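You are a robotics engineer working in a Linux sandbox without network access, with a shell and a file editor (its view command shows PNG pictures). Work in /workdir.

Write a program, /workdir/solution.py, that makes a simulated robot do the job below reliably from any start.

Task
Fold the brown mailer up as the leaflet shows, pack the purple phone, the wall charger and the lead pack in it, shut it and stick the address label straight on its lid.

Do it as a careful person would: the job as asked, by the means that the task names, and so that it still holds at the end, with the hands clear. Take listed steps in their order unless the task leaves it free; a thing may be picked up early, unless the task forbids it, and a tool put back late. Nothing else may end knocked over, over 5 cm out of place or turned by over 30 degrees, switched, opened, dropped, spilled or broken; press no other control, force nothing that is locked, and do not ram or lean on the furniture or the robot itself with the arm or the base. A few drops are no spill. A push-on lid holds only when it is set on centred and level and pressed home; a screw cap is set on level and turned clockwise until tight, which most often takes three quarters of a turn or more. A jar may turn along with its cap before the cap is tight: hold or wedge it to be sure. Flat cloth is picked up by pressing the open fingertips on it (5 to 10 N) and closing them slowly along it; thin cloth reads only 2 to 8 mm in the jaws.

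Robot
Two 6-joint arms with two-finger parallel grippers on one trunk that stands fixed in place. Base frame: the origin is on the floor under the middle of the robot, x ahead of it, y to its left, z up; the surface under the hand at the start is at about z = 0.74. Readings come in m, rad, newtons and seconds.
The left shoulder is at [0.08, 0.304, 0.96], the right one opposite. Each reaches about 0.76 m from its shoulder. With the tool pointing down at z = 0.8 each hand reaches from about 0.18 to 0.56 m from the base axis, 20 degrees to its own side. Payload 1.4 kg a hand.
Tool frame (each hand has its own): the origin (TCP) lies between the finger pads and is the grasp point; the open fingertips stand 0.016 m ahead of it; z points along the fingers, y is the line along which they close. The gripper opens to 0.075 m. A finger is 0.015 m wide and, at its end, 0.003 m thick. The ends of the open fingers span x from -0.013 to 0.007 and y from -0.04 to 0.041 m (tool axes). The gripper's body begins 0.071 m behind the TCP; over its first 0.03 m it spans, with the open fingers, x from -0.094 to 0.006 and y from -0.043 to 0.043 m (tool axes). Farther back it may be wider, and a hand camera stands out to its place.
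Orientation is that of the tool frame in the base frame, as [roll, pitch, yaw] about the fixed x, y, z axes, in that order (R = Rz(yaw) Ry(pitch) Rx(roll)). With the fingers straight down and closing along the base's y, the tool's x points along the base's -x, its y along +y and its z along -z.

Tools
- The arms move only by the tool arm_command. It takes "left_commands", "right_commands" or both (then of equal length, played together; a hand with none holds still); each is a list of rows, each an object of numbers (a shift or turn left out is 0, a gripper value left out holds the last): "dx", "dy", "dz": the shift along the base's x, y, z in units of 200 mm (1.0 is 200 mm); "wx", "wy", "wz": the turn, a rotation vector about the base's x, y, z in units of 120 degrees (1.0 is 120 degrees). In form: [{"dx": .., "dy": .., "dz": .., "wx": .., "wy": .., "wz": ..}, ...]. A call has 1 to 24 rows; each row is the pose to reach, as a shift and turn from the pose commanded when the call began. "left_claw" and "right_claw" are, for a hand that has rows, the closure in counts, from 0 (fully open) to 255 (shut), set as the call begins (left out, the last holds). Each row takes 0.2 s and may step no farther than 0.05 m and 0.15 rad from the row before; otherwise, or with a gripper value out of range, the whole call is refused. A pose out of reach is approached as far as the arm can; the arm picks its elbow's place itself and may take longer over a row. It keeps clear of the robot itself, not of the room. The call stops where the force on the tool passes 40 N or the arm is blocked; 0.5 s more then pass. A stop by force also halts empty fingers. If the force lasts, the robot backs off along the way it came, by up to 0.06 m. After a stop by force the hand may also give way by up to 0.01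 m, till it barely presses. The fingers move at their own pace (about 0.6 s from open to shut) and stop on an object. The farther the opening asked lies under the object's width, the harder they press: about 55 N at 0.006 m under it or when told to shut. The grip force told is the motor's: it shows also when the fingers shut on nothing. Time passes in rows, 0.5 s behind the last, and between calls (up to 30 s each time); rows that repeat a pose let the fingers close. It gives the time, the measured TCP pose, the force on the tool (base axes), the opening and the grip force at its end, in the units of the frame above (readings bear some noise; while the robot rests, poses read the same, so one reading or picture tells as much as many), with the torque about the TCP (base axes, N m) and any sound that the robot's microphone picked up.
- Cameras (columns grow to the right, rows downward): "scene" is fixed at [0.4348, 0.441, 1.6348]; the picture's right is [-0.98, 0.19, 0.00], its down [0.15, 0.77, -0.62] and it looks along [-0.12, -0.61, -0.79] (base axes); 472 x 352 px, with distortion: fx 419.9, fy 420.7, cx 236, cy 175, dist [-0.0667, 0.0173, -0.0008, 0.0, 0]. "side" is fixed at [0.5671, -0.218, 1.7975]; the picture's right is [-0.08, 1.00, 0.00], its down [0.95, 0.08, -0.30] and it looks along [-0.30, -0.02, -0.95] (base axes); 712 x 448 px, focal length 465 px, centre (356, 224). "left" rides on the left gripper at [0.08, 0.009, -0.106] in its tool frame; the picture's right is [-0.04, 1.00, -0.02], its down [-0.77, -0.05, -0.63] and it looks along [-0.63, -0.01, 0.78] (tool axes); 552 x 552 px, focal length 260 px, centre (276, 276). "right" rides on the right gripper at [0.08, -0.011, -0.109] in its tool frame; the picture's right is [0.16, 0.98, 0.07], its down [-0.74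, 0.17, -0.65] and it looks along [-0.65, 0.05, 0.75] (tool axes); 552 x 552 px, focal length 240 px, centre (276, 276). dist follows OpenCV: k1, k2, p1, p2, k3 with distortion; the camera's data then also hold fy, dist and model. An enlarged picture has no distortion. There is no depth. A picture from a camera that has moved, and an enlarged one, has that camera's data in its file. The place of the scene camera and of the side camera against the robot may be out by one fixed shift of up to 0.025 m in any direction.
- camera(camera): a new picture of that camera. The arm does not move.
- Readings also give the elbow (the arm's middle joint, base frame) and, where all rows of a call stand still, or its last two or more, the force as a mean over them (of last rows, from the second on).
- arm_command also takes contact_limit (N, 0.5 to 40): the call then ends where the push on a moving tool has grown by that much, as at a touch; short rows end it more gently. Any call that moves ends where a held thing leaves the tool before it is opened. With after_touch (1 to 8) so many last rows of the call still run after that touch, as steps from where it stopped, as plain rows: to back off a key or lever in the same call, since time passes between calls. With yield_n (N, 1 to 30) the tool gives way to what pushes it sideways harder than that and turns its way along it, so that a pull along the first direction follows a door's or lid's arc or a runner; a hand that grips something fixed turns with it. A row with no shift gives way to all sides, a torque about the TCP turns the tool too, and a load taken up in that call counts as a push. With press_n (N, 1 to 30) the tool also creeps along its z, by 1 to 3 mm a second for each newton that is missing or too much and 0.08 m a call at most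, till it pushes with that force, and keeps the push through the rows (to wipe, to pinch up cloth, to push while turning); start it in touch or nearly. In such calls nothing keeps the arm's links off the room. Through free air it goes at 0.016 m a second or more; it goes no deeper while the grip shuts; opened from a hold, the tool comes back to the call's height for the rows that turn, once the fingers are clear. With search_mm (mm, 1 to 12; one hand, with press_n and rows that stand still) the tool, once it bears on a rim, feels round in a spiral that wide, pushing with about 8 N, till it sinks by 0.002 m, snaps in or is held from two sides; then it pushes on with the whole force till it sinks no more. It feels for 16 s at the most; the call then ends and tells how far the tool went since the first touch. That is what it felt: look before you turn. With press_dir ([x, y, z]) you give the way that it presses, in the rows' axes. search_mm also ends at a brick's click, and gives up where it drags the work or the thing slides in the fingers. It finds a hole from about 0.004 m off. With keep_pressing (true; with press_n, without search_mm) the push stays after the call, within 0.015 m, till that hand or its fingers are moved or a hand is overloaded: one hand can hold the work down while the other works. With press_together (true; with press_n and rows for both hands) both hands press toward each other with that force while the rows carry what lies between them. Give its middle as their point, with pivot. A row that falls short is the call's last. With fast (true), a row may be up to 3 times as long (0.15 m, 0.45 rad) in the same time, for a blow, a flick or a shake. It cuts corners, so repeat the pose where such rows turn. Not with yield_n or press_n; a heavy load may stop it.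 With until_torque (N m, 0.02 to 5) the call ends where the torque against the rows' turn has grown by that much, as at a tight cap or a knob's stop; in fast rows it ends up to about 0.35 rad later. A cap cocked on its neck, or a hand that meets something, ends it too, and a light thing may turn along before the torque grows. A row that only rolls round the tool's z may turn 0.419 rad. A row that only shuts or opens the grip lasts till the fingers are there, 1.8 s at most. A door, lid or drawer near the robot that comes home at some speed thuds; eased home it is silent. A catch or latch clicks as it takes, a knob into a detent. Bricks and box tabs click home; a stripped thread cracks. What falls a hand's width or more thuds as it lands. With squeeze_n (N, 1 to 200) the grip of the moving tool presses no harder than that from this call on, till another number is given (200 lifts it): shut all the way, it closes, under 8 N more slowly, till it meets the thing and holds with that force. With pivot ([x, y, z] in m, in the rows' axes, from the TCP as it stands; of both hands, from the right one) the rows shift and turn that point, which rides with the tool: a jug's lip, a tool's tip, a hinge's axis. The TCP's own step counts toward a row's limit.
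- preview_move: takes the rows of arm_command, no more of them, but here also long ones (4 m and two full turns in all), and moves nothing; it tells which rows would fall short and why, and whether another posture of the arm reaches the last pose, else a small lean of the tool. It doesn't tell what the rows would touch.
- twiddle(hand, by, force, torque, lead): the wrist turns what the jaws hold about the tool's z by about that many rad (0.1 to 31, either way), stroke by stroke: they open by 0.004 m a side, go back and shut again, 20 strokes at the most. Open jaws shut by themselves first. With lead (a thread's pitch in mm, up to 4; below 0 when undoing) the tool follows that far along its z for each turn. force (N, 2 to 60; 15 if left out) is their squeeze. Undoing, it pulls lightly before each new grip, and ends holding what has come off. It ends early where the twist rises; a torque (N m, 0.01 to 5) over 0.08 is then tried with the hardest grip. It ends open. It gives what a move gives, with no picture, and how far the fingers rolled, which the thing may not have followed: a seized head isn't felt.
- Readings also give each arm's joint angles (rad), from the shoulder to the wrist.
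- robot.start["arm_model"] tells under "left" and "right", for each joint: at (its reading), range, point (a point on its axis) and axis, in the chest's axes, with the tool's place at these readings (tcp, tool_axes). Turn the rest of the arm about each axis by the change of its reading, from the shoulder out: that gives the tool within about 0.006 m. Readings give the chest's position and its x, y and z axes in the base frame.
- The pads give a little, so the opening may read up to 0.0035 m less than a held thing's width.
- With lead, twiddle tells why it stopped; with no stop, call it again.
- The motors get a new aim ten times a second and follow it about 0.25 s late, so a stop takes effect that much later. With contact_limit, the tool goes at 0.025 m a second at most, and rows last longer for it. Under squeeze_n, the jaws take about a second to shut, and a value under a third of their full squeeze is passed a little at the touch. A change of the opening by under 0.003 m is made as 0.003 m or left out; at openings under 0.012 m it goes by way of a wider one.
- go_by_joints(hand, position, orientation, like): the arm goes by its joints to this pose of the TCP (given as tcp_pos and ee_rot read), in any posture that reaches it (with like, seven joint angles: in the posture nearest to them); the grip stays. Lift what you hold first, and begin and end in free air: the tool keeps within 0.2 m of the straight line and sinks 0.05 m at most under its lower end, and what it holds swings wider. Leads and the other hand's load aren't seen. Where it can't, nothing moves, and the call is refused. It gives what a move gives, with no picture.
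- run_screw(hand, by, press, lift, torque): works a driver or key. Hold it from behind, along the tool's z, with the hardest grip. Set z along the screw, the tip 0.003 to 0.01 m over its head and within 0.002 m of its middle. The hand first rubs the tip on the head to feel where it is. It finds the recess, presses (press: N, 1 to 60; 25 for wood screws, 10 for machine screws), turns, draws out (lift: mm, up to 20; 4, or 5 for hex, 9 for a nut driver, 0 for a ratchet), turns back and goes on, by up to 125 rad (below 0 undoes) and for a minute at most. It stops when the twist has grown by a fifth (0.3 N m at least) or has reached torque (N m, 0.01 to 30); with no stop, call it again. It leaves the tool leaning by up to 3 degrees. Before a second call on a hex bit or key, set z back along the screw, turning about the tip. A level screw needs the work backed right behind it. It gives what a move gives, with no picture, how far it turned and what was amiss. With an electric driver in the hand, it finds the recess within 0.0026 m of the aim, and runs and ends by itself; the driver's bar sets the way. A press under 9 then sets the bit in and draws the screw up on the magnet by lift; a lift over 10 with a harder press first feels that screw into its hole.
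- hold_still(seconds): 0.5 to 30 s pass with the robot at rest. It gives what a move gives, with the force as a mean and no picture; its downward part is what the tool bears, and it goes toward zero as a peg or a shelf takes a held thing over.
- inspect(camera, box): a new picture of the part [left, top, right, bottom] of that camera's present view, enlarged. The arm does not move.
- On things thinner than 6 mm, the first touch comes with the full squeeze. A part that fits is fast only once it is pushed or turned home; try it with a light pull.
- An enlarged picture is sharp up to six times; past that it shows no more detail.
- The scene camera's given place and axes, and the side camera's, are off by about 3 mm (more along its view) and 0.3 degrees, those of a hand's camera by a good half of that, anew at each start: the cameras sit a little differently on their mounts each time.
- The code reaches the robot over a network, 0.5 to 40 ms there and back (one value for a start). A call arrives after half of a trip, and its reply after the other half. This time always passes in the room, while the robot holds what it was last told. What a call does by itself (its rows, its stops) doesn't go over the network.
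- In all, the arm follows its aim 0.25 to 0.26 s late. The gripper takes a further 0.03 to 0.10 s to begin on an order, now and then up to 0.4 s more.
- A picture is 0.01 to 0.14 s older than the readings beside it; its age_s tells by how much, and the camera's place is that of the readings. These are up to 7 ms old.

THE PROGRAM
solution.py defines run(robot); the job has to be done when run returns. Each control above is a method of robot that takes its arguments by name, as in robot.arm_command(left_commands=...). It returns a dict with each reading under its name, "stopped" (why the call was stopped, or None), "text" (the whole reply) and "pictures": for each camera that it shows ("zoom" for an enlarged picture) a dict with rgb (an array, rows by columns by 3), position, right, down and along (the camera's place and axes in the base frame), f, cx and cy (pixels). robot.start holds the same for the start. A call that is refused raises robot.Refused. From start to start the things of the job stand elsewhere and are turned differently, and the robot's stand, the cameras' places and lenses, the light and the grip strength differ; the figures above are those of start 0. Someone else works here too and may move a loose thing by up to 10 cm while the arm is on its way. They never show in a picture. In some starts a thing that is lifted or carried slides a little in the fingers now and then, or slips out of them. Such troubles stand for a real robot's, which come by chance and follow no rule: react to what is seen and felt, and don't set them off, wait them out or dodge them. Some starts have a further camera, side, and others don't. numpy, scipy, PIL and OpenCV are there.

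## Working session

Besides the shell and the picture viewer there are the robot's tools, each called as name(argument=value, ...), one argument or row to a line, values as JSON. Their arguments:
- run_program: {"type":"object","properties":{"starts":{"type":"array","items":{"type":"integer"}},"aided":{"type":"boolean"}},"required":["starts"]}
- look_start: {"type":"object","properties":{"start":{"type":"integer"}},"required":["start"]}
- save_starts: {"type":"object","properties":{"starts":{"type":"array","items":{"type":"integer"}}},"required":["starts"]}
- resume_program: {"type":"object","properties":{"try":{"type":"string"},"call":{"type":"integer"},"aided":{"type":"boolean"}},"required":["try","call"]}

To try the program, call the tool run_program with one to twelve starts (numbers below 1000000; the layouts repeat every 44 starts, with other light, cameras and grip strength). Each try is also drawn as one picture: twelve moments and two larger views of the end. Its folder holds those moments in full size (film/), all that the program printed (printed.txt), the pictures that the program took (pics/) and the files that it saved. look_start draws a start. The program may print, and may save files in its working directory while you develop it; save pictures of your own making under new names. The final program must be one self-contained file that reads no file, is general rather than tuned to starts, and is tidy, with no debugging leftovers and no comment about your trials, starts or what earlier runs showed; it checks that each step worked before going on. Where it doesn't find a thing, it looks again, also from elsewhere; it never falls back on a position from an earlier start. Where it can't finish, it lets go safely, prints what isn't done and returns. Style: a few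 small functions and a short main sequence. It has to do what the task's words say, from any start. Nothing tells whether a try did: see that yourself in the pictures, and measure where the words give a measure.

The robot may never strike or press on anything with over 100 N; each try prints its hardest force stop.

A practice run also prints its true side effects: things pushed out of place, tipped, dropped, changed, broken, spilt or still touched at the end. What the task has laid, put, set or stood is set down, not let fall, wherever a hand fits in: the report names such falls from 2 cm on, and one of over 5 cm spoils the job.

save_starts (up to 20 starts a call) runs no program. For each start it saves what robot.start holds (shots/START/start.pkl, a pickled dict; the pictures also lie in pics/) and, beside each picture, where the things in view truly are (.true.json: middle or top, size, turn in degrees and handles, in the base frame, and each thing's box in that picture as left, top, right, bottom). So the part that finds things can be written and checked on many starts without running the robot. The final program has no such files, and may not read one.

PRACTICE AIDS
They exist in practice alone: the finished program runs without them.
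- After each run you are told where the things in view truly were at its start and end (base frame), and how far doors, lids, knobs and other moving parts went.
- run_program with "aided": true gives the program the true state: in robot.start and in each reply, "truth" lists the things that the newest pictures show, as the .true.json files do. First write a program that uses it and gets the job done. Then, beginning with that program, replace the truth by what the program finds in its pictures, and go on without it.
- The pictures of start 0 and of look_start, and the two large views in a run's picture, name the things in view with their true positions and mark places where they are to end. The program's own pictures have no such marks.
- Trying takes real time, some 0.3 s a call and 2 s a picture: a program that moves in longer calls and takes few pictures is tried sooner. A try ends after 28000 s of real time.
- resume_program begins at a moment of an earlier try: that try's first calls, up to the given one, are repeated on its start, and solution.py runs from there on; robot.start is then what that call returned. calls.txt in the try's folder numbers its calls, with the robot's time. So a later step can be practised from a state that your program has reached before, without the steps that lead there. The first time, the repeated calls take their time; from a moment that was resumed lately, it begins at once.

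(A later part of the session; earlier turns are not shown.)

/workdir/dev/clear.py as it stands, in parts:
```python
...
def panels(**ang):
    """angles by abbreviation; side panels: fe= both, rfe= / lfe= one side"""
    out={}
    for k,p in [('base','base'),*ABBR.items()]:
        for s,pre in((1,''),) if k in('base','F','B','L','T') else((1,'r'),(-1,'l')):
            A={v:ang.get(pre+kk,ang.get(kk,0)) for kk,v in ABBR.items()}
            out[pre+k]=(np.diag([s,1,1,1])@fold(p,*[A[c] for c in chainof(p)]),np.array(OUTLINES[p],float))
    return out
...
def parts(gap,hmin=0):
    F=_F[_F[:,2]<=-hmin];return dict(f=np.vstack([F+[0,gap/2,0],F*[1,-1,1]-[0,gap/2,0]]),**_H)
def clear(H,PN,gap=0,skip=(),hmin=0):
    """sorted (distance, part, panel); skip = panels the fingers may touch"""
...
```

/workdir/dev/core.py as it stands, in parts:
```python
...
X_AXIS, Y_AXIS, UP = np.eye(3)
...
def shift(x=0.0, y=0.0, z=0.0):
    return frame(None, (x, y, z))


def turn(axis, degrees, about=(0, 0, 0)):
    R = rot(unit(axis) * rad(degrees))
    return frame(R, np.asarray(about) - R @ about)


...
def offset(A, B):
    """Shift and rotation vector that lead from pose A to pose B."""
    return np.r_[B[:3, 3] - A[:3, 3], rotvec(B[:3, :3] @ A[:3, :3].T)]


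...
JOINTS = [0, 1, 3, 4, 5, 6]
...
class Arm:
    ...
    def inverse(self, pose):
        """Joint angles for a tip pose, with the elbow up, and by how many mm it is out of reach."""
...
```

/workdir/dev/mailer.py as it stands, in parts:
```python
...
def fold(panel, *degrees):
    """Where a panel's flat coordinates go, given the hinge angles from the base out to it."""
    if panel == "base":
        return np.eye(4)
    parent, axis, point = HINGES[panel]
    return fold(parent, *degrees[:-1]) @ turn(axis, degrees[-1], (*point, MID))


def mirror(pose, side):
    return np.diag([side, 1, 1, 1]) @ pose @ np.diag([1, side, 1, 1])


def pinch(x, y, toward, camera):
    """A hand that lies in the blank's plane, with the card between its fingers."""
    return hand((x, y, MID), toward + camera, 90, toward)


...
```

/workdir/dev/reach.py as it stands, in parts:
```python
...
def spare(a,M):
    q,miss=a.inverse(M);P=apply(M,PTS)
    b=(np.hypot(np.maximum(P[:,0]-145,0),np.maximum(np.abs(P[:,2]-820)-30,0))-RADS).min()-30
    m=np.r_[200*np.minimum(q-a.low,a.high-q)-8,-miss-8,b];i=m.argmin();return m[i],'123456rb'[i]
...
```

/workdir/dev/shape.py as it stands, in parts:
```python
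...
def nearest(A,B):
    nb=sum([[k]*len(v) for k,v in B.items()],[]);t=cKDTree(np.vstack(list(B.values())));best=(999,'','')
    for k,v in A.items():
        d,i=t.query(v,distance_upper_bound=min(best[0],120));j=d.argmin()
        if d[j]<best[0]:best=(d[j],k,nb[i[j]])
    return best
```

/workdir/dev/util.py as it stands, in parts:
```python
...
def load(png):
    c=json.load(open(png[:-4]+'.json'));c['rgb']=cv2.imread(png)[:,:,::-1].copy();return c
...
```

```bash
cd /workdir; cat dev/mailer.py; cat dev/main1.py; cat dev/lab.py; cat steps; cat last; cat pics.sh; cat solution.py
```

```text
from core import *

# ---------------------------------------------------------------- the mailer
# Flat-blank coordinates: x to the right, y toward the lid, z up from the table.
# The right half is described; the left one is its mirror image.

MID = 0.8
HINGES = {"front": ("base", -X_AXIS, (0, -56)), "back": ("base", X_AXIS, (0, 56)),
          "lid": ("back", X_AXIS, (0, 118)), "tuck": ("lid", X_AXIS, (0, 227.7)),
          "front ear": ("front", -Y_AXIS, (88.4, 0)), "back ear": ("back", -Y_AXIS, (88.4, 0)),
          "wing": ("lid", -Y_AXIS, (82.4, 0)), "outer": ("base", -Y_AXIS, (90.7, 0)),
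          "top": ("outer", -Y_AXIS, (152.8, 0)), "inner": ("top", -Y_AXIS, (157.5, 0))}


def fold(panel, *degrees):
    """Where a panel's flat coordinates go, given the hinge angles from the base out to it."""
    if panel == "base":
        return np.eye(4)
    parent, axis, point = HINGES[panel]
    return fold(parent, *degrees[:-1]) @ turn(axis, degrees[-1], (*point, MID))


def mirror(pose, side):
    return np.diag([side, 1, 1, 1]) @ pose @ np.diag([1, side, 1, 1])


def pinch(x, y, toward, camera):
    """A hand that lies in the blank's plane, with the card between its fingers."""
    return hand((x, y, MID), toward + camera, 90, toward)


EAR = [(88.4, 58), (136, 58), (140, 62), (140, 100.3), (115, 114.5), (88.4, 116)]
OUTLINES = {"base": [(-90.7, -56), (90.7, -56), (90.7, 56), (-90.7, 56)],
            "front": [(-88.4, -117.6), (88.4, -117.6), (88.4, -56), (-88.4, -56)],
            "back": [(-88.4, 56), (88.4, 56), (88.4, 118), (-88.4, 118)],
            "lid": [(-82.4, 118), (82.4, 118), (82.4, 227.7), (-82.4, 227.7)],
            "tuck": [(-78.3, 227.7), (78.3, 227.7), (78.3, 262), (58, 284), (-58, 284), (-78.3, 262)],
            "front ear": [(x, -y) for x, y in EAR[::-1]], "back ear": EAR,
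            "wing": [(82.4, 120.4), (98.5, 124.2), (108.7, 131.2), (119.6, 142.3), (136, 165.8), (136, 203.4), (82.4, 222.4)],
            "outer": [(90.7, -56.8), (152.8, -56.8), (152.8, 56.8), (90.7, 56.8)],
            "top": [(152.8, -54), (157.5, -54), (157.5, 54), (152.8, 54)],
            "inner": [(157.5, -53.5), (217.4, -50.5), (217.4, 50.5), (157.5, 53.5)]}


def lineage(panel):
    return [] if panel == "base" else lineage(HINGES[panel][0]) + [panel]


def fill(outline, step=8.0):
    """Points spread over a convex outline."""
    corners = np.array(outline, np.float32)
    axes = [np.linspace(a, b, int((b - a) / step) + 2) for a, b in zip(corners.min(0), corners.max(0))]
    grid = np.stack(np.meshgrid(*axes), -1).reshape(-1, 2)
    return np.array([(x, y, MID) for x, y in np.vstack([grid, corners]) if cv2.pointPolygonTest(corners, (float(x), float(y)), True) > -1])
import sys;sys.path.insert(0,'/workdir/dev')
from steps import *
def run(robot):
    rig,robot,L,R=begin(robot)
    def S(tag,*arms): status(rig,tag+''.join(f" g{a.gap:.0f}/{rig.reply[a.name+'_grasp_force']:.0f}" for a in arms),box(rig.reply),arms)
    S.dry=vars(robot.r).get('dry')
    def need(n,a):
        if not S.dry and angle(rig,n)<a:raise RuntimeError(n)
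    S.need=need;rig.obstacles=lambda:cloud(rig,S);rig.table=seen(rig,S)[2,3]
    try:
        for step in(drag,front,back):step(rig,S)
    except RuntimeError as e:print('ERR',e)
import sys,os,pickle,re
from core import *
import util
np.set_printoptions(precision=1,suppress=True,linewidth=200)
SHORT={'front wall':'F','back wall':'B','lid':'L','tuck flap':'T'}
for s_ in('left','right'):
    for a_,b_ in{'front ear':'fe','back ear':'be','outer wall':'o','wall top':'t','inner wall':'i','lid wing':'w'}.items():SHORT[s_+' '+a_]=s_[0]+b_
def startno(): return int(re.search(r'start(\d+)',os.getcwd()).group(1))
def precal(rig):
    cal=pickle.load(open('/workdir/dev/precal.pkl','rb'))
    for a in rig.arms:a.offsets,a.mount,_=cal[startno(),a.name]
def things(reply): return {t['name']:t for t in reply.get('truth',[])}
def box(reply):
    m=things(reply)['brown mailer'];return shift(*np.array(m['centre'])*1e3-[0,0,.8])@turn(UP,m['yaw'])
LAST={}
def status(rig,tag,B=None,arms=None):
    th=things(rig.reply);o=f"#{CALLS[0]} {tag}: "
    if 'brown mailer' in th:
        m=th['brown mailer'];o+=f"M{[round(x*1e3) for x in m['centre']]} {m['yaw']:.0f} t{m['tilt']} "
    o+=' '.join(f"{SHORT[n[13:]]}={t['now']:.3g}" for n,t in sorted(th.items()) if 'now' in t and abs(t['now']-LAST.get(n,0))>1.5 and not LAST.update({n:t['now']}))
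    for a in (rig.arms if arms is None else arms):
        R=np.eye(3) if B is None else B[:3,:3].T
        o+=f" |{a.name[0]} {apply(inv(B),a.pose[:3,3]) if B is not None else ''} f{R@a.force}"
    print(re.sub(r'\[ +','[',re.sub(' +',' ',o)))
def zoom(robot,cam,X,r):
    p=pickle.load(open(f'/workdir/shots/{startno()}/start.pkl','rb'))['pictures'][cam];X=np.array(X)/1e3;u=util.proj(p,X);k=p['f']*r/1e3/((X-p['position'])@p['along'])
    H,W=p['rgb'].shape[:2]
    return robot.inspect(camera=cam,box=[int(max(0,u[0]-k)),int(max(0,u[1]-k)),int(min(W,u[0]+k)),int(min(H,u[1]+k))])
def tolog():
    sys.stdout=open('log.txt','w',buffering=1)
def angle(rig,name):return LAST.get('brown mailer '+name,0)

import glob
CALLS=[0]
class Counted:
    def __init__(s,r):s.r=r;s.start=r.start;s.Refused=r.Refused
    def __getattr__(s,k):
        def f(**o):CALLS[0]+=1;return getattr(s.r,k)(**o)
        return f
def key(r):return (r['t'],tuple(r['left_tcp_pos']),tuple(r['right_tcp_pos']))
def begin(robot):
    tolog();now=robot.start;dry=vars(robot).get('dry');robot=Counted(robot);robot.start=util.start(startno()) if now['t']>0 else now
    rig=Rig(robot);precal(rig);states={};take=rig.take
    if now['t']>0:
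        for f in sorted(glob.glob(f'/workdir/runs/*_start{startno()}*/state.pkl'))[::-1]:
            d=pickle.load(open(f,'rb'))
            far=lambda k:np.abs(np.hstack(k)-np.hstack(key(now)))@[1,*[300]*6]
            k=min(d,key=far)
            if far(k)<1.2:
                CALLS[0],arms,_=d[k];print('resumed',f.split('/')[-2],CALLS[0],round(far(k),2))
                for a,v in zip(rig.arms,arms):vars(a).update(v)
                break
        else:raise SystemExit(f'NO STATE {key(now)} {k}')
        rig.take(now)
    def save(r):
        for l in r['text'].split('\n'):
            if not dry and not re.match(r'(t:|left_|right_|chest|stopped in|(left|right) joints allow)',l):print('  !',l[:150])
        take(r);states[key(r)]=(CALLS[0],[dict(vars(a)) for a in rig.arms],{k:v for k,v in r.items() if k!='pictures'})
        if not dry:pickle.dump(states,open('state.pkl','wb'))
    rig.take=save
    return rig,robot,*rig.arms
#!/bin/bash
# usage: ./steps "a,b" dryarg...   sets the steps that solution.py runs, then dry-runs
sed -i "s/for step in(.*):step/for step in($1,):step/" /workdir/solution.py; shift; python3 /workdir/dev/dry.py "$@"
#!/bin/bash
n=$(ls -d /workdir/runs/* | tail -1 | sed 's/_start.*//'); for d in ${n}_*; do echo "## $d"; cut -c1-200 $d/log.txt | sed "s,M\[,[,; s, t0 , ,"; done
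#!/bin/bash
# usage: pics.sh cols width [sed range] [run dir]
d=${4:-$(ls -d /workdir/runs/* | tail -1)}
python3 /workdir/dev/mont.py /tmp/m.png $1 $2 $(ls $d/pics/*.png | grep -v /000_ | sed -n "${3:-1,\$p}")
import sys;sys.path.insert(0,'/workdir/dev')
from steps import *
def run(robot):
    rig,robot,L,R=begin(robot)
    def S(tag,*arms): status(rig,tag+''.join(f" g{a.gap:.0f}/{rig.reply[a.name+'_grasp_force']:.0f}" for a in arms),box(rig.reply),arms)
    S.dry=vars(robot.r).get('dry')
    def need(n,a):
        if not S.dry and angle(rig,n)<a:raise RuntimeError(n)
    S.need=need;rig.obstacles=lambda:cloud(rig,S);rig.table=seen(rig,S)[2,3]
    try:
        for step in(tuck2,pack,wings,shut,):step(rig,S)
    except RuntimeError as e:print('ERR',e)
```

```bash
cd /workdir; cat runs/058_start4/log.txt | cut -c1-220; cat runs/059_start4/log.txt | cut -c1-220; cat dev/dry.py dev/clear.py dev/reach.py dev/util.py; cat py
```

```text
resumed 057_start4 134 0.15
#138 pinch g1/58: M[388, 50, 743] -92 t0 B=88.9 F=87.1 lbe=89.5 lfe=89.5 li=90.7 lo=89.5 lt=88.6 L=-18.5 |r [53. 107.3 200.1] f[-0.9 0.4 -0.1]
#140 tuck g1/58 g2/58: M[390, 50, 743] -91 t0 L=-27.5 rt=87.9 T=117 |r [50.7 74.6 158.2] f[2.9 -2.2 3. ] |l [-58.1 -57.9 43.3] f[0. -0. -7.9]
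 lw=-14.5 T=66.5
#151 lift g47/58: M[375, 87, 743] -97 t0 L=-16 |l [-140.7 169.1 130. ] f[0.1 -0.2 1.4]
#153 put g47/58: M[263, 7, 743] -58 t0 B=90.7 L=-11.5 rbe=89.5 ri=92.4 |l [-7.7 138.7 2.4] f[-0.2 0.6 0.7]
  ! heard: crack
#159 lift g39/47: M[260, 5, 743] -58 t0 rfe=89.5 |l [-119.2 353.2 131.2] f[-0. 0. 0.2]
#161 put g39/48: M[253, -3, 743] -62 t0 |l [-22.7 149.1 17.6] f[0. 0.7 -0.4]
#167 lift g33/58: M[249, -8, 743] -67 t0 |l [-212.8 113.1 132.3] f[-0.2 -0.5 -0.6]
#169 put g33/58: M[245, -20, 743] -76 t0 L=-14.9 |l [-67. 164.9 33.7] f[-0.4 -1.3 1.4]
#174 wing g0/40 g0/43: M[243, -35, 749] -77 t6 lw=-2.5 L=-5.9 ro=89.6 |l [-128.3 57.6 139.1] f[2.4 -0.1 -2.1] |r [99.7 56.5 143.8] f[-2.6 2.7 -1.5]
#175 wing g0/40 g0/44: M[230, -73, 753] -90 t14 lw=13.6 |l [-131.7 22.5 138.4] f[1.6 0.3 -1.6] |r [16.5 52.5 139.5] f[-2.3 1.6 -0.3]
#176 wing g0/40 g0/44: M[229, -75, 752] -90 t13 lw=23.3 L=19.5 |l [-123.2 -4.2 115.9] f[3.2 0.2 -2.7] |r [21.7 20.7 110.8] f[-3. 1.3 -0.9]
ERR left misses by 2 at [ 41.  -2. 176. -36.  71. 112.]
resumed 058_start4 140 0.15
 F=89.7 lw=-14.5
#152 grip g48/7: M[378, 88, 743] -96 t0 B=89.1 |l [-140.4 230.3 1.4] f[0.1 0.4 -0.6]
#153 lift g48/7: M[378, 88, 743] -96 t0 |l [-136.5 169.9 127.5] f[0.1 -0.2 1.3]
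TIGHT left -2 [46. -8.]
#156 put g48/7: M[378, 88, 743] -96 t0 ri=92.4 |l [-3.4 -0. 3.7] f[0. 0.1 -0.1]
#162 grip g47/12: M[378, 88, 743] -96 t0 T=53.2 |l [-223.3 152.2 2.1] f[0. 0.3 -0.2]
#163 lift g47/12: M[378, 88, 743] -96 t0 |l [-216.2 93.7 132.8] f[-0. -0.1 1. ]
#166 put g47/12: M[380, 87, 743] -95 t0 rt=87.9 |l [-2.8 -0.5 18.7] f[0.3 0.2 -0.9]
#172 grip g34/9: M[380, 87, 743] -95 t0 |l [-140.4 -61.3 2.9] f[-0.2 -0.3 0.3]
#173 lift g34/10: M[380, 87, 743] -95 t0 T=60.2 |l [-136.6 -120.8 131.6] f[0. -0.6 -0.3]
#176 put g34/9: M[380, 87, 743] -95 t0 L=-21.9 |l [-0.4 0.9 35.4] f[-0.1 0.3 -2.8]
#183 wing g0/44 g0/42: M[363, 82, 743] -92 t0 lw=-8.2 L=-2.2 rw=2 T=66.9 |l [-116.4 72.4 141. ] f[0.8 0.6 -0.5] |r [109.8 63.4 153.1] f[-2.8 2. -0.3]
#184 wing g0/45 g0/43: M[362, 82, 743] -91 t0 L=13.9 |l [-77.8 42.1 142. ] f[0.5 0.2 -0.4] |r [69.9 35.1 158.1] f[-3.1 1.6 -0.9]
#185 wing g0/44 g0/43: M[362, 82, 743] -91 t0 lw=-11 L=40.4 |l [-78.5 9.9 118. ] f[1.9 0.5 -2.5] |r [67.7 1.4 126.5] f[-3. 1.7 -0.5]
#186 wing g0/44 g0/42: M[362, 82, 743] -91 t0 lw=-8.6 rw=-10.4 |l [-79.2 -2.7 88.9] f[2.9 0.7 -5. ] |r [68. -10.1 93.7] f[-4.2 1.9 -1.2]
#187 off: M[359, 92, 743] -91 t0 li=85.4 lw=-11.1 lt=95 ri=83.4 rt=97
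 
#191 at g0/44 g0/42: M[342, 31, 743] -74 t0 B=91 lw=-11 |l [-41.7 95.4 46.2] f[0.3 0.6 0.4] |r [-61.1 -14.3 159.1] f[-4. 2.6 -3.4]
#192 tuck g0/44 g0/42: M[342, 31, 743] -74 t0 |l [-45. 83.3 43.4] f[-0.2 -0.5 0.7] |r [-55.8 8.7 150.8] f[-3.8 2.5 -3.3]
#193 tuck g0/45 g0/42: M[342, 31, 743] -74 t0 |l [-51.4 63.9 42.1] f[0.1 0.2 0.2] |r [-51. 20.5 124.5] f[-5.2 3.8 -4.9]
#194 tuck g0/45 g0/42: M[338, 30, 743] -72 t0 rw=1.5 |l [-49.9 61.7 45.3] f[0.1 -0.2 -0.8] |r [-44.2 44.9 124.2] f[-6. 6.1 -6.9]
#195 tuck g0/44 g0/42: M[341, 34, 743] -65 t0 L=49 |l [-40.5 62. 45.7] f[0.5 -0. -1. ] |r [-35.5 41.3 104.1] f[-3.9 4.5 -4.1]
#196 off: M[319, 31, 743] -53 t0 L=40.8
 
#198 press g0/42: M[319, 31, 743] -53 t0 L=66.6 |r [-35.8 35.5 72.9] f[-1.4 1.2 -4.6]
#199 press g0/42: M[319, 31, 743] -53 t0 lw=-20 L=85.5 T=62.9 |r [-35.2 32.1 62.5] f[-0.8 0.7 -9.8]
 lw=-16.1 L=46.5 rw=-2.2
# kinematic dry run of solution.py: python3 dev/dry.py start...
import sys;sys.path[:0]=['/workdir/dev','/workdir']
import core,lab,util,shape,numpy as np,traceback,io,contextlib
from core import *
def line():
    return [f.lineno for f in traceback.extract_stack() if f.filename.endswith(('solution.py','steps.py'))]
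seen={}
def warn(kind,val,info=''):
    k=(kind,tuple(line()))
    if k not in seen or val<seen[k][0]:seen[k]=(val,info)
core.unreachable=lambda a,q,m:warn('REACH '+a.name,-m,np.degrees(q).round())
core.tight=lambda a,l,e:warn('TIGHT '+a.name,-l,e.round())
def play(self,paths,settle=1,**o):
    for a in self.arms:
        if a.name+'_claw' in o:a.gap=75*(1-o[a.name+'_claw']/255)
    n=max(map(len,paths.values()));self.reply['t']=round(self.reply['t']+.2*(n+settle)+.5,1)
    for i in sorted({*range(0,n,3),n-1}):
        for a,p in paths.items():a.command(*p[min(i,len(p)-1)]);a.q=a.wanted
        P={a:{k:apply(a.mount,v[::3]) for k,v in shape.parts(a,a.q+a.offsets,a.gap).items()} for a in self.arms}
        N={a:{k:v[::3] for k,v in shape.parts(a,a.aim,a.gap).items()} for a in self.arms}
        d=shape.nearest(*P.values())
        if d[0]<10:warn('HANDS',d[0],d[1:])
        for a,b in(self.arms,self.arms[::-1]):
            d=shape.nearest({k:N[a][k] for k in('j4','j5','fore')},N[b])
            if d[0]<40:warn('ARMS',d[0],d[1:])
        for a in paths:
            for k,v in N[a].items():
                b=np.hypot(np.maximum(v[:,0]-145,0),np.maximum(np.abs(v[:,2]-820)-30,0)).min()
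                if b<30:warn('BEAM '+a.name,b,k)
                z=P[a][k][:,2].min()-TZ
                if z<(-4 if k in('f1','f2') else 6):warn('TABLE '+a.name,z,k)
core.Rig.play=play
class Robot:
    def __init__(s,st):
        s.start=util.start(st);s.start['truth']=list(util.truth(st).values())
    def __getattr__(s,k):return lambda **o:s.start
lab.tolog=lambda:None
for arg in sys.argv[1:]:
    arg,*at=arg.split('@')
    st=int(lab.re.search(r'start(\d+)',arg).group(1)) if ':' in arg else int(arg)
    lab.startno=lambda:st
    sys.modules.pop('solution',None);sys.modules.pop('steps',None);import solution
    r=Robot(st);TZ=lab.box(r.start)[2,3]
    if ':' in arg:
        d,c=arg.split(':');r.start=[v[2] for v in lab.pickle.load(open(f'/workdir/runs/{d}/state.pkl','rb')).values() if v[0]==int(c)][0]
    if at:
        x,y,w=map(float,at[0].split(','));m=lab.things(r.start)['brown mailer'];m['centre']=[x/1e3,y/1e3,m['centre'][2]];m['yaw']=w
    seen.clear();r.dry=True
    with contextlib.redirect_stdout(io.StringIO()):solution.run(r)
    print('start',st,*at,'t',r.start['t'])
    for (k,l),(v,i) in seen.items():print(' ',k,l,round(v),i)
from reach import *
import shape,itertools
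def chainof(p):return [] if p=='base' else chainof(HINGES[p][0])+[p]
ABBR=dict(F='front',B='back',L='lid',T='tuck',fe='front ear',be='back ear',w='wing',o='outer',t='top',i='inner')
def panels(**ang):
    """angles by abbreviation; side panels: fe= both, rfe= / lfe= one side"""
    out={}
    for k,p in [('base','base'),*ABBR.items()]:
        for s,pre in((1,''),) if k in('base','F','B','L','T') else((1,'r'),(-1,'l')):
            A={v:ang.get(pre+kk,ang.get(kk,0)) for kk,v in ABBR.items()}
            out[pre+k]=(np.diag([s,1,1,1])@fold(p,*[A[c] for c in chainof(p)]),np.array(OUTLINES[p],float))
    return out
def pdist(P,M,poly):
    Q=apply(inv(M),P);a=poly;e=np.roll(poly,-1,0)-poly;d=Q[:,None,:2]-a
    t=np.clip((d*e).sum(2)/(e*e).sum(1),0,1);r=norm(d-t[...,None]*e,axis=2).min(1)
    r[((e[:,0]*d[...,1]-e[:,1]*d[...,0])>=0).all(1)]=0
    return np.hypot(r,Q[:,2]-MID)-MID
def thin(P,s):return P[np.unique((P/s).round(),axis=0,return_index=True)[1]]
_F=thin(shape.FING,4);_H={k:thin(v,9) for k,v in shape.handparts(0).items() if k[0]!='f'};_H['rail']=shape.boxpts((-94,-45,-97),(8,45,-84),8)
def parts(gap,hmin=0):
    F=_F[_F[:,2]<=-hmin];return dict(f=np.vstack([F+[0,gap/2,0],F*[1,-1,1]-[0,gap/2,0]]),**_H)
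def clear(H,PN,gap=0,skip=(),hmin=0):
    """sorted (distance, part, panel); skip = panels the fingers may touch"""
    out=[]
    for k,v in parts(gap,hmin).items():
        P=apply(H,v);c=P.mean(0);r=norm(P-c,axis=1).max()
        if k!='f' or 'table' not in skip:out.append((round(P[:,2].min()),k,'table'))
        for n,(M,poly) in PN.items():
            if (k=='f' and n in skip) or pdist(c[None],M,poly)[0]>r+45:continue
            out.append((round(pdist(P,M,poly).min()),k,n))
    return sorted(out)
def reachof(H,side,boxes=((370,0),(400,0),(385,30),(385,-30))):
    return min((round(m),k) for m,k in(spare(AR if side>0 else AL,shift(x,y,740)@turn(UP,-90)@H) for x,y in boxes))
from lab import *
from mailer import *
_s=util.start(4);AL,AR=Arm(_s,'left'),Arm(_s,'right')
PTS=np.array([(-94,45,-90),(-94,-45,-90),(8,45,-90),(8,-45,-90),(84,0,-126),(-44,0,-130),(-44,0,-200),(0,0,0)]);RADS=np.array([7,7,7,7,25,30,35,5])
def spare(a,M):
    q,miss=a.inverse(M);P=apply(M,PTS)
    b=(np.hypot(np.maximum(P[:,0]-145,0),np.maximum(np.abs(P[:,2]-820)-30,0))-RADS).min()-30
    m=np.r_[200*np.minimum(q-a.low,a.high-q)-8,-miss-8,b];i=m.argmin();return m[i],'123456rb'[i]
def rmap(title,*sets,yaws=(-90,)):
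    """sets: (arm, poses in box frame). rows x 420..300, cols y 120..-120"""
    print(title)
    for x in(420,390,360,330,300):
        o=f'{x} '
        for a,poses in sets:
            for yaw in yaws:
                for y in range(120,-121,-30):
                    m,k=min(spare(a,shift(x,y,740)@turn(UP,yaw)@P) for P in poses);o+='#' if m>0 else k if m>-15 else '.'
                o+=' '
            o+='| '
        print(o)
import json,cv2,numpy as np,glob,pickle
def load(png):
    c=json.load(open(png[:-4]+'.json'));c['rgb']=cv2.imread(png)[:,:,::-1].copy();return c
def proj(p,X):
    d=np.asarray(X,float)-np.array(p['position']);z=d@np.array(p['along'])
    x=(d@np.array(p['right']))/z;y=(d@np.array(p['down']))/z
    if p.get('dist') is not None:
        k1,k2,p1,p2,k3=p['dist'];r=x*x+y*y;g=1+k1*r+k2*r*r+k3*r**3
        x,y=x*g+2*p1*x*y+p2*(r+2*x*x),y*g+p1*(r+2*y*y)+2*p2*x*y
    return np.stack([p['cx']+p['f']*x,p['cy']+p.get('fy',p['f'])*y],-1)
def truth(s):
    d={}
    for f in sorted(glob.glob(f'/workdir/shots/{s}/pics/*.true.json')):
        for t in json.load(open(f))['things']: d.setdefault(t['name'],t)
    return d
def start(s): return pickle.load(open(f'/workdir/shots/{s}/start.pkl','rb'))
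#!/bin/bash
# usage: ./py <<E ... E   (python with dev on the path)
PYTHONPATH=$PYTHONPATH:/workdir/dev python3 "${@:--}"
```

```bash
cd /workdir; ls runs/059_start4 runs/059_start4/film runs/059_start4/pics; ls start0 start0/pics; tail -5 runs/059_start4/calls.txt; head -20 runs/059_start4/calls.txt
```

```text
runs/059_start4:
calls.txt
film
film.png
log.txt
pics
printed.txt
solution.py
state.pkl

runs/059_start4/film:
00_256s.png
01_272s.png
02_287s.png
03_303s.png
04_319s.png
05_338s.png
06_338s.png
07_357s.png
08_376s.png
09_400s.png
10_421s.png
11_442s.png

runs/059_start4/pics:
194_zoom.json
194_zoom.png
240_zoom.json
240_zoom.png
250_zoom.json
250_zoom.png
256_zoom.json
256_zoom.png
257_zoom.json
257_zoom.png
start0:
pics

start0/pics:
000_left.json
000_left.png
000_right.json
000_right.png
000_scene.json
000_scene.png
000_side.json
000_side.png
200 434.0 s arm_command
201 437.5 s arm_command
202 441.7 s arm_command
203 441.7 s inspect
204 441.7 s inspect
1 4.2 s arm_command
2 6.7 s arm_command
3 10.3 s arm_command
4 12.0 s arm_command
5 13.9 s arm_command
6 17.7 s arm_command
7 17.7 s camera
8 19.1 s arm_command
9 21.6 s arm_command
10 22.5 s arm_command
11 23.8 s arm_command
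12 24.8 s arm_command
13 25.9 s arm_command
14 26.6 s arm_command
15 29.9 s arm_command
16 31.3 s arm_command
17 33.4 s arm_command
18 34.9 s arm_command
19 37.5 s arm_command
20 38.8 s arm_command
```

View /workdir/runs/059_start4/film.png

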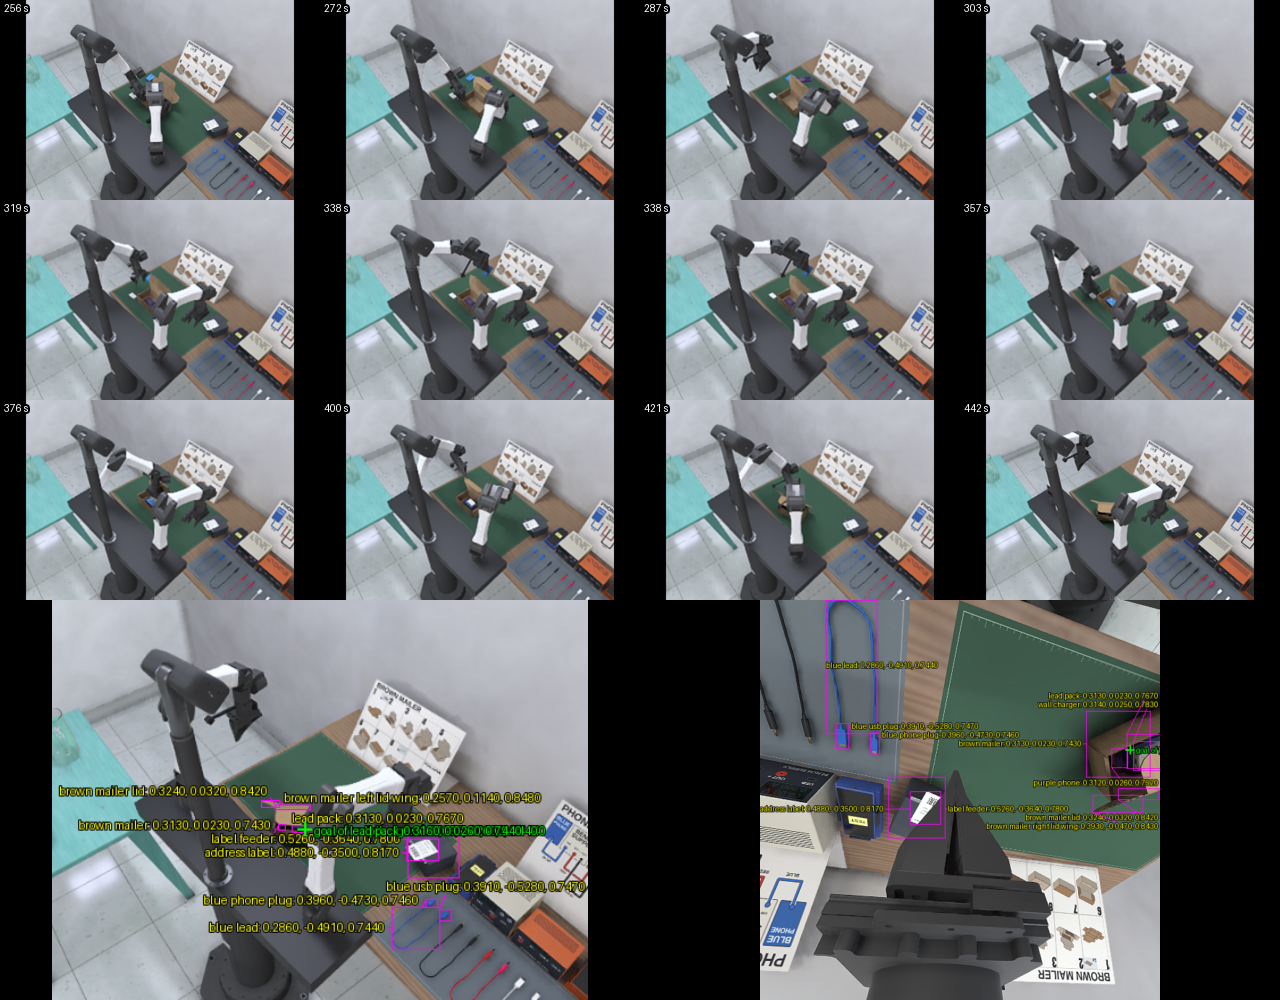

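View /workdir/start0/pics/000_side.png

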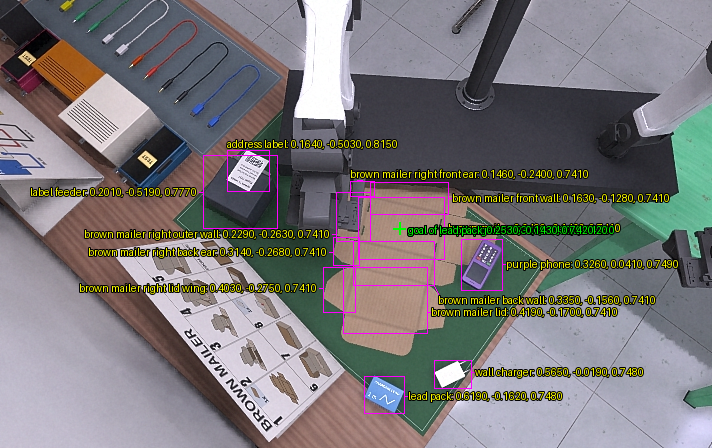

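```bash
cd /workdir; ./py <<E
from lab import *
d=pickle.load(open('runs/058_start4/state.pkl','rb'))
for k,v in d.items():
    if v[0] in(138,139,140,141,142):
        a=v[1][1]
        print(v[0],v[2]['t'],[l[:200] for l in v[2]['text'].split('\n') if not re.match(r'(t:|left_|right_|chest)',l)])
        print('   aim',np.degrees(a['aim']),'q',np.degrees(a['q']),'rep',np.degrees(np.array(v[2]['right_joint angles'])[JOINTS]))
print(np.degrees(a['low']),np.degrees(a['high']))
E
```

```text
138 266.8 ["right joints allow a turn about the tool's z of: [2.793, -1.396]"]
   aim [ 15.8  44.6  72.8  34.   20.6 -39.9] q [ 15.8  43.   71.6  35.5  20.2 -39.1] rep [ 15.8  43.   71.5  35.6  20.2 -39.2]
139 272.2 ["right joints allow a turn about the tool's z of: [3.665, -0.349]"]
   aim [ 17.4  47.8 127.1 -86.2  20.4 -93.2] q [ 18.5  45.9 128.7 -83.9  22.6 -89.7] rep [ 18.5  46.  128.7 -83.9  22.6 -89.7]
140 274.5 ["right joints allow a turn about the tool's z of: [3.665, -0.349]"]
   aim [ 17.4  47.8 127.1 -86.2  20.4 -93.2] q [ 18.5  45.9 128.7 -83.8  22.5 -89.9] rep [ 18.5  46.  128.7 -84.   22.4 -89.8]
141 276.4 ["right joints allow a turn about the tool's z of: [3.142, -0.873]"]
   aim [ 19.   25.4 128.  -50.7  28.8 -60.7] q [ 19.1  25.3 129.  -52.5  24.4 -60.2] rep [ 19.2  25.3 129.  -52.5  24.5 -60.1]
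142 277.6 ["right joints allow a turn about the tool's z of: [3.142, -0.873]"]
   aim [ 20.2  27.5 128.  -50.7  29.2 -61.8] q [ 19.7  25.5 128.9 -51.3  28.6 -60.2] rep [ 19.6  25.4 128.8 -51.   28.6 -60.3]
[-148.  -88.    2.  -88.    2. -118.] [173. 118. 175.  88. 178. 118.]
```

```bash
cd /workdir; ./py <<E
from lab import *
for r,cs in(('057_start4',range(112,135,2)),('058_start4',range(135,141)),('059_start4',[141,142,143,144,147,148,182,183,196,201,202])):
  d=pickle.load(open(f'runs/{r}/state.pkl','rb'))
  for k,v in d.items():
    if v[0] in cs:
        a=v[1][1]
        print(v[0],'aim',np.degrees(a['aim']).round(),'q-aim',np.degrees(a['q']-a['aim']),'off',offset(a['sent'],a['tcp'])*[1,1,1,57,57,57])
E
```

```text
112 aim [ 38.  11. 119.  15.  95.  86.] q-aim [-0.3  1.1 -0.9  1.2 -0.8  0.5] off [ 0.1  0.1 -4.7 -0.1  1.6 -0.3]
114 aim [ 34.  15. 111.  20.  93.  84.] q-aim [-0.1  0.9 -0.6 -0.5 -0.5 -0.4] off [ 2.6  2.6 -1.8  0.2 -0.   0.6]
118 aim [-11.  18. 159. -45.  42.  32.] q-aim [ 0.5 -1.2 -0.5  1.7  1.2  0.4] off [ 2.7  0.2  2.  -0.5  0.5 -0.5]
120 aim [  4.  45. 157. -78.  54.  44.] q-aim [-0.6 -1.4  0.6  1.9 -0.5 -0.9] off [-2.9 -2.9  1.4 -0.4  0.5  0.2]
122 aim [ 34.  10. 137.  -9.  94.  41.] q-aim [-0.4 -1.   0.9 -1.1 -0.5 -0.5] off [ 0.7 -1.3  3.9  0.7 -0.9  0.3]
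124 aim [ 48.  31. 113.  12. 116.  42.] q-aim [-0.2 -1.3  0.6  0.4 -0.7 -0.5] off [-1.3 -1.2  5.7  0.4  0.2  0.5]
126 aim [ 49.  35. 117.   6. 122.  37.] q-aim [ 0.1 -2.2 -1.   1.  -0.2  1. ] off [ 5.7  9.3 17.3  2.4 -1.4 -0.6]
128 aim [ 49.  36. 119.   2. 123.  36.] q-aim [ 0.3 -2.3 -1.2  0.1  0.4  1.3] off [10.1 13.5 20.   3.1 -2.6 -0.8]
130 aim [ 47.  40. 123.   1. 117.  37.] q-aim [ 0.3 -5.2 -2.3 -2.8  1.8  0.7] off [35.1 33.9 44.5  6.8 -8.1 -1. ]
132 aim [ 47.  33. 119.  -1. 118.  38.] q-aim [ 0.2 -0.5  0.6  1.3  0.4  0.2] off [-4.9 -5.3 -0.5 -1.1  0.6 -0.2]
134 aim [ 45.  21. 113.  18. 115.  40.] q-aim [ 0.2  0.3  0.3  0.7  1.3 -0.3] off [-1.9 -5.9 -3.3 -1.9  0.  -0.2]
135 aim [ 37.   6. 120.  25. 110.  31.] q-aim [ 0.6  0.4 -2.8  1.5  1.7  1.4] off [ 7.7  5.3 11.4  0.1 -1.5 -1.4]
136 aim [ 10.  46.  63.  56.  17. -55.] q-aim [ 0.1 -1.7 -0.6  1.1  1.5  0.9] off [-0.8 -1.6 12.1 -1.3 -0.5 -0.6]
137 aim [ 17.  42.  73.  34.  21. -39.] q-aim [-0.4  1.1 -1.8  2.3 -0.7 -0.2] off [ 1.  -2.6 -0.1  0.2  1.5  0. ]
138 aim [ 16.  45.  73.  34.  21. -40.] q-aim [-0.  -1.6 -1.2  1.5 -0.3  0.8] off [-0.3  0.4 19.1  0.5 -0.4 -0.1]
139 aim [ 17.  48. 127. -86.  20. -93.] q-aim [ 1.1 -1.9  1.6  2.3  2.2  3.5] off [-3.2  4.  -2.1 -0.4  5.4 -1.1]
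140 aim [ 17.  48. 127. -86.  20. -93.] q-aim [ 1.  -1.9  1.6  2.4  2.1  3.2] off [-3.4  3.9 -1.8 -0.4  5.1 -1. ]
141 aim [ 19.  26. 126. -49.  28. -61.] q-aim [ 0.2 -0.3  1.1 -1.2 -4.1  0.5] off [-15.9   4.4   1.2   1.    0.5   4.2]
142 aim [ 20.  28. 126. -49.  28. -62.] q-aim [-0.6 -2.3  0.9  0.2 -0.6  1.1] off [-2.1 -4.6 12.5  0.7 -0.1 -0.1]
143 aim [  9.  19. 134. -41.  17. -70.] q-aim [ 0.1 -0.4 -0.8 -0.6  1.   2.1] off [ 5.8  0.3  7.   0.2  0.1 -1. ]
144 aim [  9.  19. 134. -41.  17. -70.] q-aim [ 0.1 -0.4 -0.8 -0.5  0.7  1.9] off [ 4.9  0.7  7.2  0.3  0.1 -0.7]
147 aim [ -7.   3. 100.  76.  89.  -8.] q-aim [ 0.3  0.8 -0.6  1.2 -0.5 -0.5] off [-1.5  2.2  0.1  0.6  1.3  0.7]
182 aim [ 7. 36. 99. 24. 47. 68.] q-aim [-0.4 -1.7 -0.7  3.3  1.2 -0.8] off [-1.1 -5.8  9.8 -1.4  0.1 -0.3]
183 aim [ 18.  24. 113.  13.  52.  81.] q-aim [-0.7  0.6 -2.8  4.5 -0.5 -0.9] off [ 3.  -3.4  4.2 -0.5  1.7  0.2]
196 aim [ 51.  12. 122.   1.  80.  54.] q-aim [ 0.  -0.2 -0.1  1.8  1.2 -0. ] off [-0.1 -5.3 -3.2 -1.7  0.2 -0.8]
201 aim [49. 32. 84. 43. 83. 49.] q-aim [-0.3  0.6 -0.5  1.6  1.  -0.2] off [ 1.1 -6.6 -4.8 -2.   0.4 -0.4]
202 aim [ -7.   3. 102.  76.  89.  -9.] q-aim [ 0.7  0.8 -2.7  1.5 -0.2  0.8] off [ 5.8  3.2  8.1  0.1 -0.4 -0.1]
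```

```bash
cd /workdir; cut -c1-200 runs/057_start4/log.txt | tail -14; ./py <<E
from lab import *
d=pickle.load(open('runs/057_start4/state.pkl','rb'))
for k,v in d.items():
    if v[0] in(129,130,131,132,133):
        a=v[1][1]
        print(v[0],v[2]['t'],v[2]['stopped'],[l[:300] for l in v[2]['text'].split('\n') if not re.match(r'(t:|left_|right_|chest|right joints)',l)],np.degrees(a['aim']).round(),np.degrees(a['q']-a['aim']),v[2]['right_contact_force'])
print(v[2].keys())
E
```

```text
#120 down g0/45 g2/58: M[388, 51, 744] -92 t1 ri=5.9 ro=11.2 rt=6.3 |r [200.4 -8.1 14.7] f[-0.1 0.1 0.5] |l [-58.6 -58.1 42.6] f[2.3 0.6 -11.4]
#121 up g0/44: M[388, 51, 744] -92 t1 ro=50.4 |r [156.1 -3.2 86.1] f[-0.9 0.9 -1.7]
#122 up g66/0: M[388, 51, 744] -92 t1 ro=90.2 |r [114.3 -4. 94.9] f[-0.4 0.5 -0.9]
#123 over g66/0: M[388, 51, 744] -92 t1 rbe=89.2 ri=12.3 ro=86.2 rt=93.2 |r [75.8 -8.7 54.4] f[0.8 0.6 -2.5]
#124 shut g50/0: M[388, 51, 744] -92 t0 rfe=92 ri=38.8 rt=81.3 |r [70.5 -4.7 43.4] f[0.2 1.1 -2.8]
#125 shut g32/0: M[388, 51, 743] -92 t0 ro=90.3 rt=103 |r [75.9 -2.7 33.7] f[0.6 1.5 -2.6]
#126 shut g20/4: M[388, 51, 743] -92 t0 ri=59 |r [82.6 0. 28.9] f[-0. 3.3 -6.1]
STOP stopped in row 4 (right hand): the held thing left the tool; the commanded pose is now the
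#128 shut g13/0: M[389, 51, 743] -91 t0 rfe=89.5 ri=103 rt=74.3 |r [89.1 1.2 19. ] f[0. 1.8 -4.8]
#129 shut g12/0: M[389, 51, 743] -92 t0 ri=93.7 rt=86.7 |r [90. -1.2 9.9] f[0.2 1.9 -5.8]
  ! heard: click, click
#130 shut g9/0: M[388, 50, 743] -92 t0 |r [88.3 -1.5 3.2] f[1. 1.5 -7.6]
#133 open g30/0: M[388, 50, 743] -92 t0 |r [90.6 -1.7 12.4] f[-1. 2.8 -3.8]
 
129 251.2 None [] [ 48.  38. 120.   2. 120.  36.] [ 0.6 -3.4 -1.4 -0.8  1.3  1.3] [0.1, 2.3, 2.9]
130 252.7 None ['heard: click, click'] [ 47.  40. 123.   1. 117.  37.] [ 0.3 -5.2 -2.3 -2.8  1.8  0.7] [-0.2, -0.1, 14.5]
132 254.4 None [] [ 47.  33. 119.  -1. 118.  38.] [ 0.2 -0.5  0.6  1.3  0.4  0.2] [-0.6, 0.1, -1.0]
133 255.6 None [] [ 48.  35. 121.  -3. 119.  37.] [-0.6 -2.6 -0.6  2.9 -0.6  0.8] [0.2, 0.1, 0.5]
dict_keys(['stopped', 'text', 't', 'left_tcp_pos', 'left_ee_rot', 'left_contact_force', 'left_moment', 'left_finger_gap', 'left_grasp_force', 'left_joint angles', 'left_elbow', 'right_tcp_pos', 'right_ee_rot', 'right_contact_force', 'right_moment', 'right_finger_gap', 'right_grasp_force', 'right_joint angles', 'right_elbow', "right joints allow a turn about the tool's z of", 'chest position', 'chest axes', 'truth'])
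```

```bash
cd /workdir
cat dev/shape.py; ./py <<E
from clear import *
import shape
def both(HL,HR,box=(385,0,-90),gap=2):
    B=shift(box[0],box[1],740)@turn(UP,box[2]);q={a:a.inverse(B@H)[0] for a,H in((AL,HL),(AR,HR))}
    N={a:{k:v[::3] for k,v in shape.parts(a,q[a],gap).items()} for a in q}
    d=shape.nearest(*N.values())
    e=min(shape.nearest({k:N[a][k] for k in('j4','j5','fore')},N[b]) for a,b in((AL,AR),(AR,AL)))
    return round(d[0]),round(e[0]),[(round(m),k) for m,k in(spare(AL,B@HL),spare(AR,B@HR))]
P=lambda s,l,w,t:mirror(fold('wing',88,l,w)@pinch(116,186,t,-90),s)
for T in(0,66):
 for l,w,tl,tr in((-17,0,20,20),(-17,0,45,45),(-17,45,30,30),(-17,80,30,30),(-17,90,30,30),(-17,90,10,45),(-17,100,10,50),(-17,100,20,65),(-17,90,60,60),(0,97,25,65),(30,97,35,68),(30,92,65,65)):
  print(T,l,w,tl,tr,both(P(-1,l,w,tl),P(1,l,w,tr)),[clear(P(s,l,w,t),panels(F=88,B=88,L=l,w=w,T=T,o=90,t=90,i=90,fe=90,be=90),2,skip=('rw','lw'))[:1] for s,t in((-1,tl),(1,tr))])
E
```

```text
from core import *
from scipy.spatial import cKDTree
def boxpts(lo,hi,s=3):
    g=[np.linspace(a,b,max(2,int((b-a)/s)+1)) for a,b in zip(lo,hi)];P=np.stack(np.meshgrid(*g),-1).reshape(-1,3)
    return P[((P==lo)|(P==hi)).any(1)]
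def cyl(a,b,r,s=4):
    a=np.array(a,float);b=np.array(b,float);d=unit(b-a);e=unit(np.cross(d,[.3,.5,.8]));f=np.cross(d,e);t=np.linspace(0,2*np.pi,int(6.3*r/s))
    ring=np.outer(np.cos(t),e)+np.outer(np.sin(t),f)
    return np.vstack([a+(b-a)*k+ring*r for k in np.linspace(0,1,int(norm(b-a)/s)+2)]+[c+ring*r*k for c in(a,b) for k in(.25,.5,.75)])
def finger(s=2):
    P=[]
    for h in np.arange(0,79,s):
        x0=np.interp(h,[0,40,56,67,78],[-6,-43,-67,-93,-94]);t=np.interp(h,[0,40,60,78],[3,9,15,19])
        for x in np.linspace(x0,5,int((5-x0)/s)+1):P+=[(x,0,-h),(x,t,-h)]
        for y in np.linspace(0,t,4):P+=[(x0,y,-h),(5,y,-h)]
    return np.array(P)
FING=finger()
RAIL=boxpts((-94,-45,-97),(8,45,-84));MOTOR=cyl((-44,0,-96),(-44,0,-210),29);STALK=boxpts((-20,-4,-126),(80,4,-118))
CAM=apply(shift(84,0,-126)@turn(Y_AXIS,-40),boxpts((-11,-16,-11),(11,16,11)))
def handparts(gap):
    return dict(f1=FING+[0,gap/2,0],f2=FING*[1,-1,1]-[0,gap/2,0],rail=RAIL,motor=MOTOR,stalk=STALK,cam=CAM)
def parts(arm,q,gap):
    M,ax,p=arm.chain(q);d={k:apply(M,v) for k,v in handparts(gap).items()}
    o=unit(p[4]-apply(M,(-44,0,-182.5)))
    d['j5']=cyl(p[4]-o*10,p[4]+o*35,30);d['j4']=cyl(p[3]-ax[3]*35,p[3]+ax[3]*35,30);d['fore']=cyl(p[2],p[3],28,8);d['upper']=cyl(p[1],p[2],35,10)
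    return d
def nearest(A,B):
    nb=sum([[k]*len(v) for k,v in B.items()],[]);t=cKDTree(np.vstack(list(B.values())));best=(999,'','')
    for k,v in A.items():
        d,i=t.query(v,distance_upper_bound=min(best[0],120));j=d.argmin()
        if d[j]<best[0]:best=(d[j],k,nb[i[j]])
    return best
0 -17 0 20 20 (999, 999, [(52, '5'), (52, '5')]) [[(31, 'f', 'L')], [(31, 'f', 'L')]]
0 -17 0 45 45 (999, 999, [(27, 'r'), (27, 'r')]) [[(29, 'f', 'L')], [(29, 'f', 'L')]]
0 -17 45 30 30 (999, 999, [(145, 'b'), (145, 'b')]) [[(30, 'f', 'L')], [(30, 'f', 'L')]]
0 -17 80 30 30 (97, 107, [(105, 'b'), (105, 'b')]) [[(30, 'f', 'L')], [(30, 'f', 'L')]]
0 -17 90 30 30 (39, 39, [(103, 'b'), (103, 'b')]) [[(30, 'f', 'L')], [(30, 'f', 'L')]]
0 -17 90 10 45 (75, 95, [(83, 'b'), (113, 'r')]) [[(32, 'f', 'L')], [(20, 'f', 'T')]]
0 -17 100 10 50 (41, 51, [(86, 'b'), (78, 'r')]) [[(31, 'f', 'L')], [(9, 'f', 'T')]]
0 -17 100 20 65 (47, 47, [(91, 'b'), (30, 'r')]) [[(30, 'f', 'L')], [(-1, 'f', 'T')]]
0 -17 90 60 60 (40, 40, [(57, 'r'), (57, 'r')]) [[(0, 'f', 'T')], [(0, 'f', 'T')]]
0 0 97 25 65 (55, 73, [(63, 'b'), (113, 'r')]) [[(30, 'f', 'L')], [(0, 'f', 'T')]]
0 30 97 35 68 (56, 73, [(14, 'b'), (33, 'b')]) [[(26, 'cam', 'table')], [(-1, 'f', 'T')]]
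0 30 92 65 65 (28, 28, [(31, 'b'), (31, 'b')]) [[(-1, 'f', 'T')], [(-1, 'f', 'T')]]
66 -17 0 20 20 (999, 999, [(52, '5'), (52, '5')]) [[(31, 'f', 'L')], [(31, 'f', 'L')]]
66 -17 0 45 45 (999, 999, [(27, 'r'), (27, 'r')]) [[(29, 'f', 'L')], [(29, 'f', 'L')]]
66 -17 45 30 30 (999, 999, [(145, 'b'), (145, 'b')]) [[(30, 'f', 'L')], [(30, 'f', 'L')]]
66 -17 80 30 30 (97, 107, [(105, 'b'), (105, 'b')]) [[(13, 'f', 'T')], [(13, 'f', 'T')]]
66 -17 90 30 30 (39, 39, [(103, 'b'), (103, 'b')]) [[(6, 'f', 'T')], [(6, 'f', 'T')]]
66 -17 90 10 45 (75, 95, [(83, 'b'), (113, 'r')]) [[(22, 'f', 'T')], [(-1, 'f', 'T')]]
66 -17 100 10 50 (41, 51, [(86, 'b'), (78, 'r')]) [[(15, 'f', 'T')], [(-1, 'f', 'T')]]
66 -17 100 20 65 (47, 47, [(91, 'b'), (30, 'r')]) [[(5, 'f', 'T')], [(-1, 'f', 'T')]]
66 -17 90 60 60 (40, 40, [(57, 'r'), (57, 'r')]) [[(0, 'f', 'T')], [(0, 'f', 'T')]]
66 0 97 25 65 (55, 73, [(63, 'b'), (113, 'r')]) [[(4, 'f', 'T')], [(-1, 'f', 'T')]]
66 30 97 35 68 (56, 73, [(14, 'b'), (33, 'b')]) [[(0, 'f', 'T')], [(-1, 'f', 'T')]]
66 30 92 65 65 (28, 28, [(31, 'b'), (31, 'b')]) [[(-1, 'f', 'T')], [(-1, 'f', 'T')]]
```

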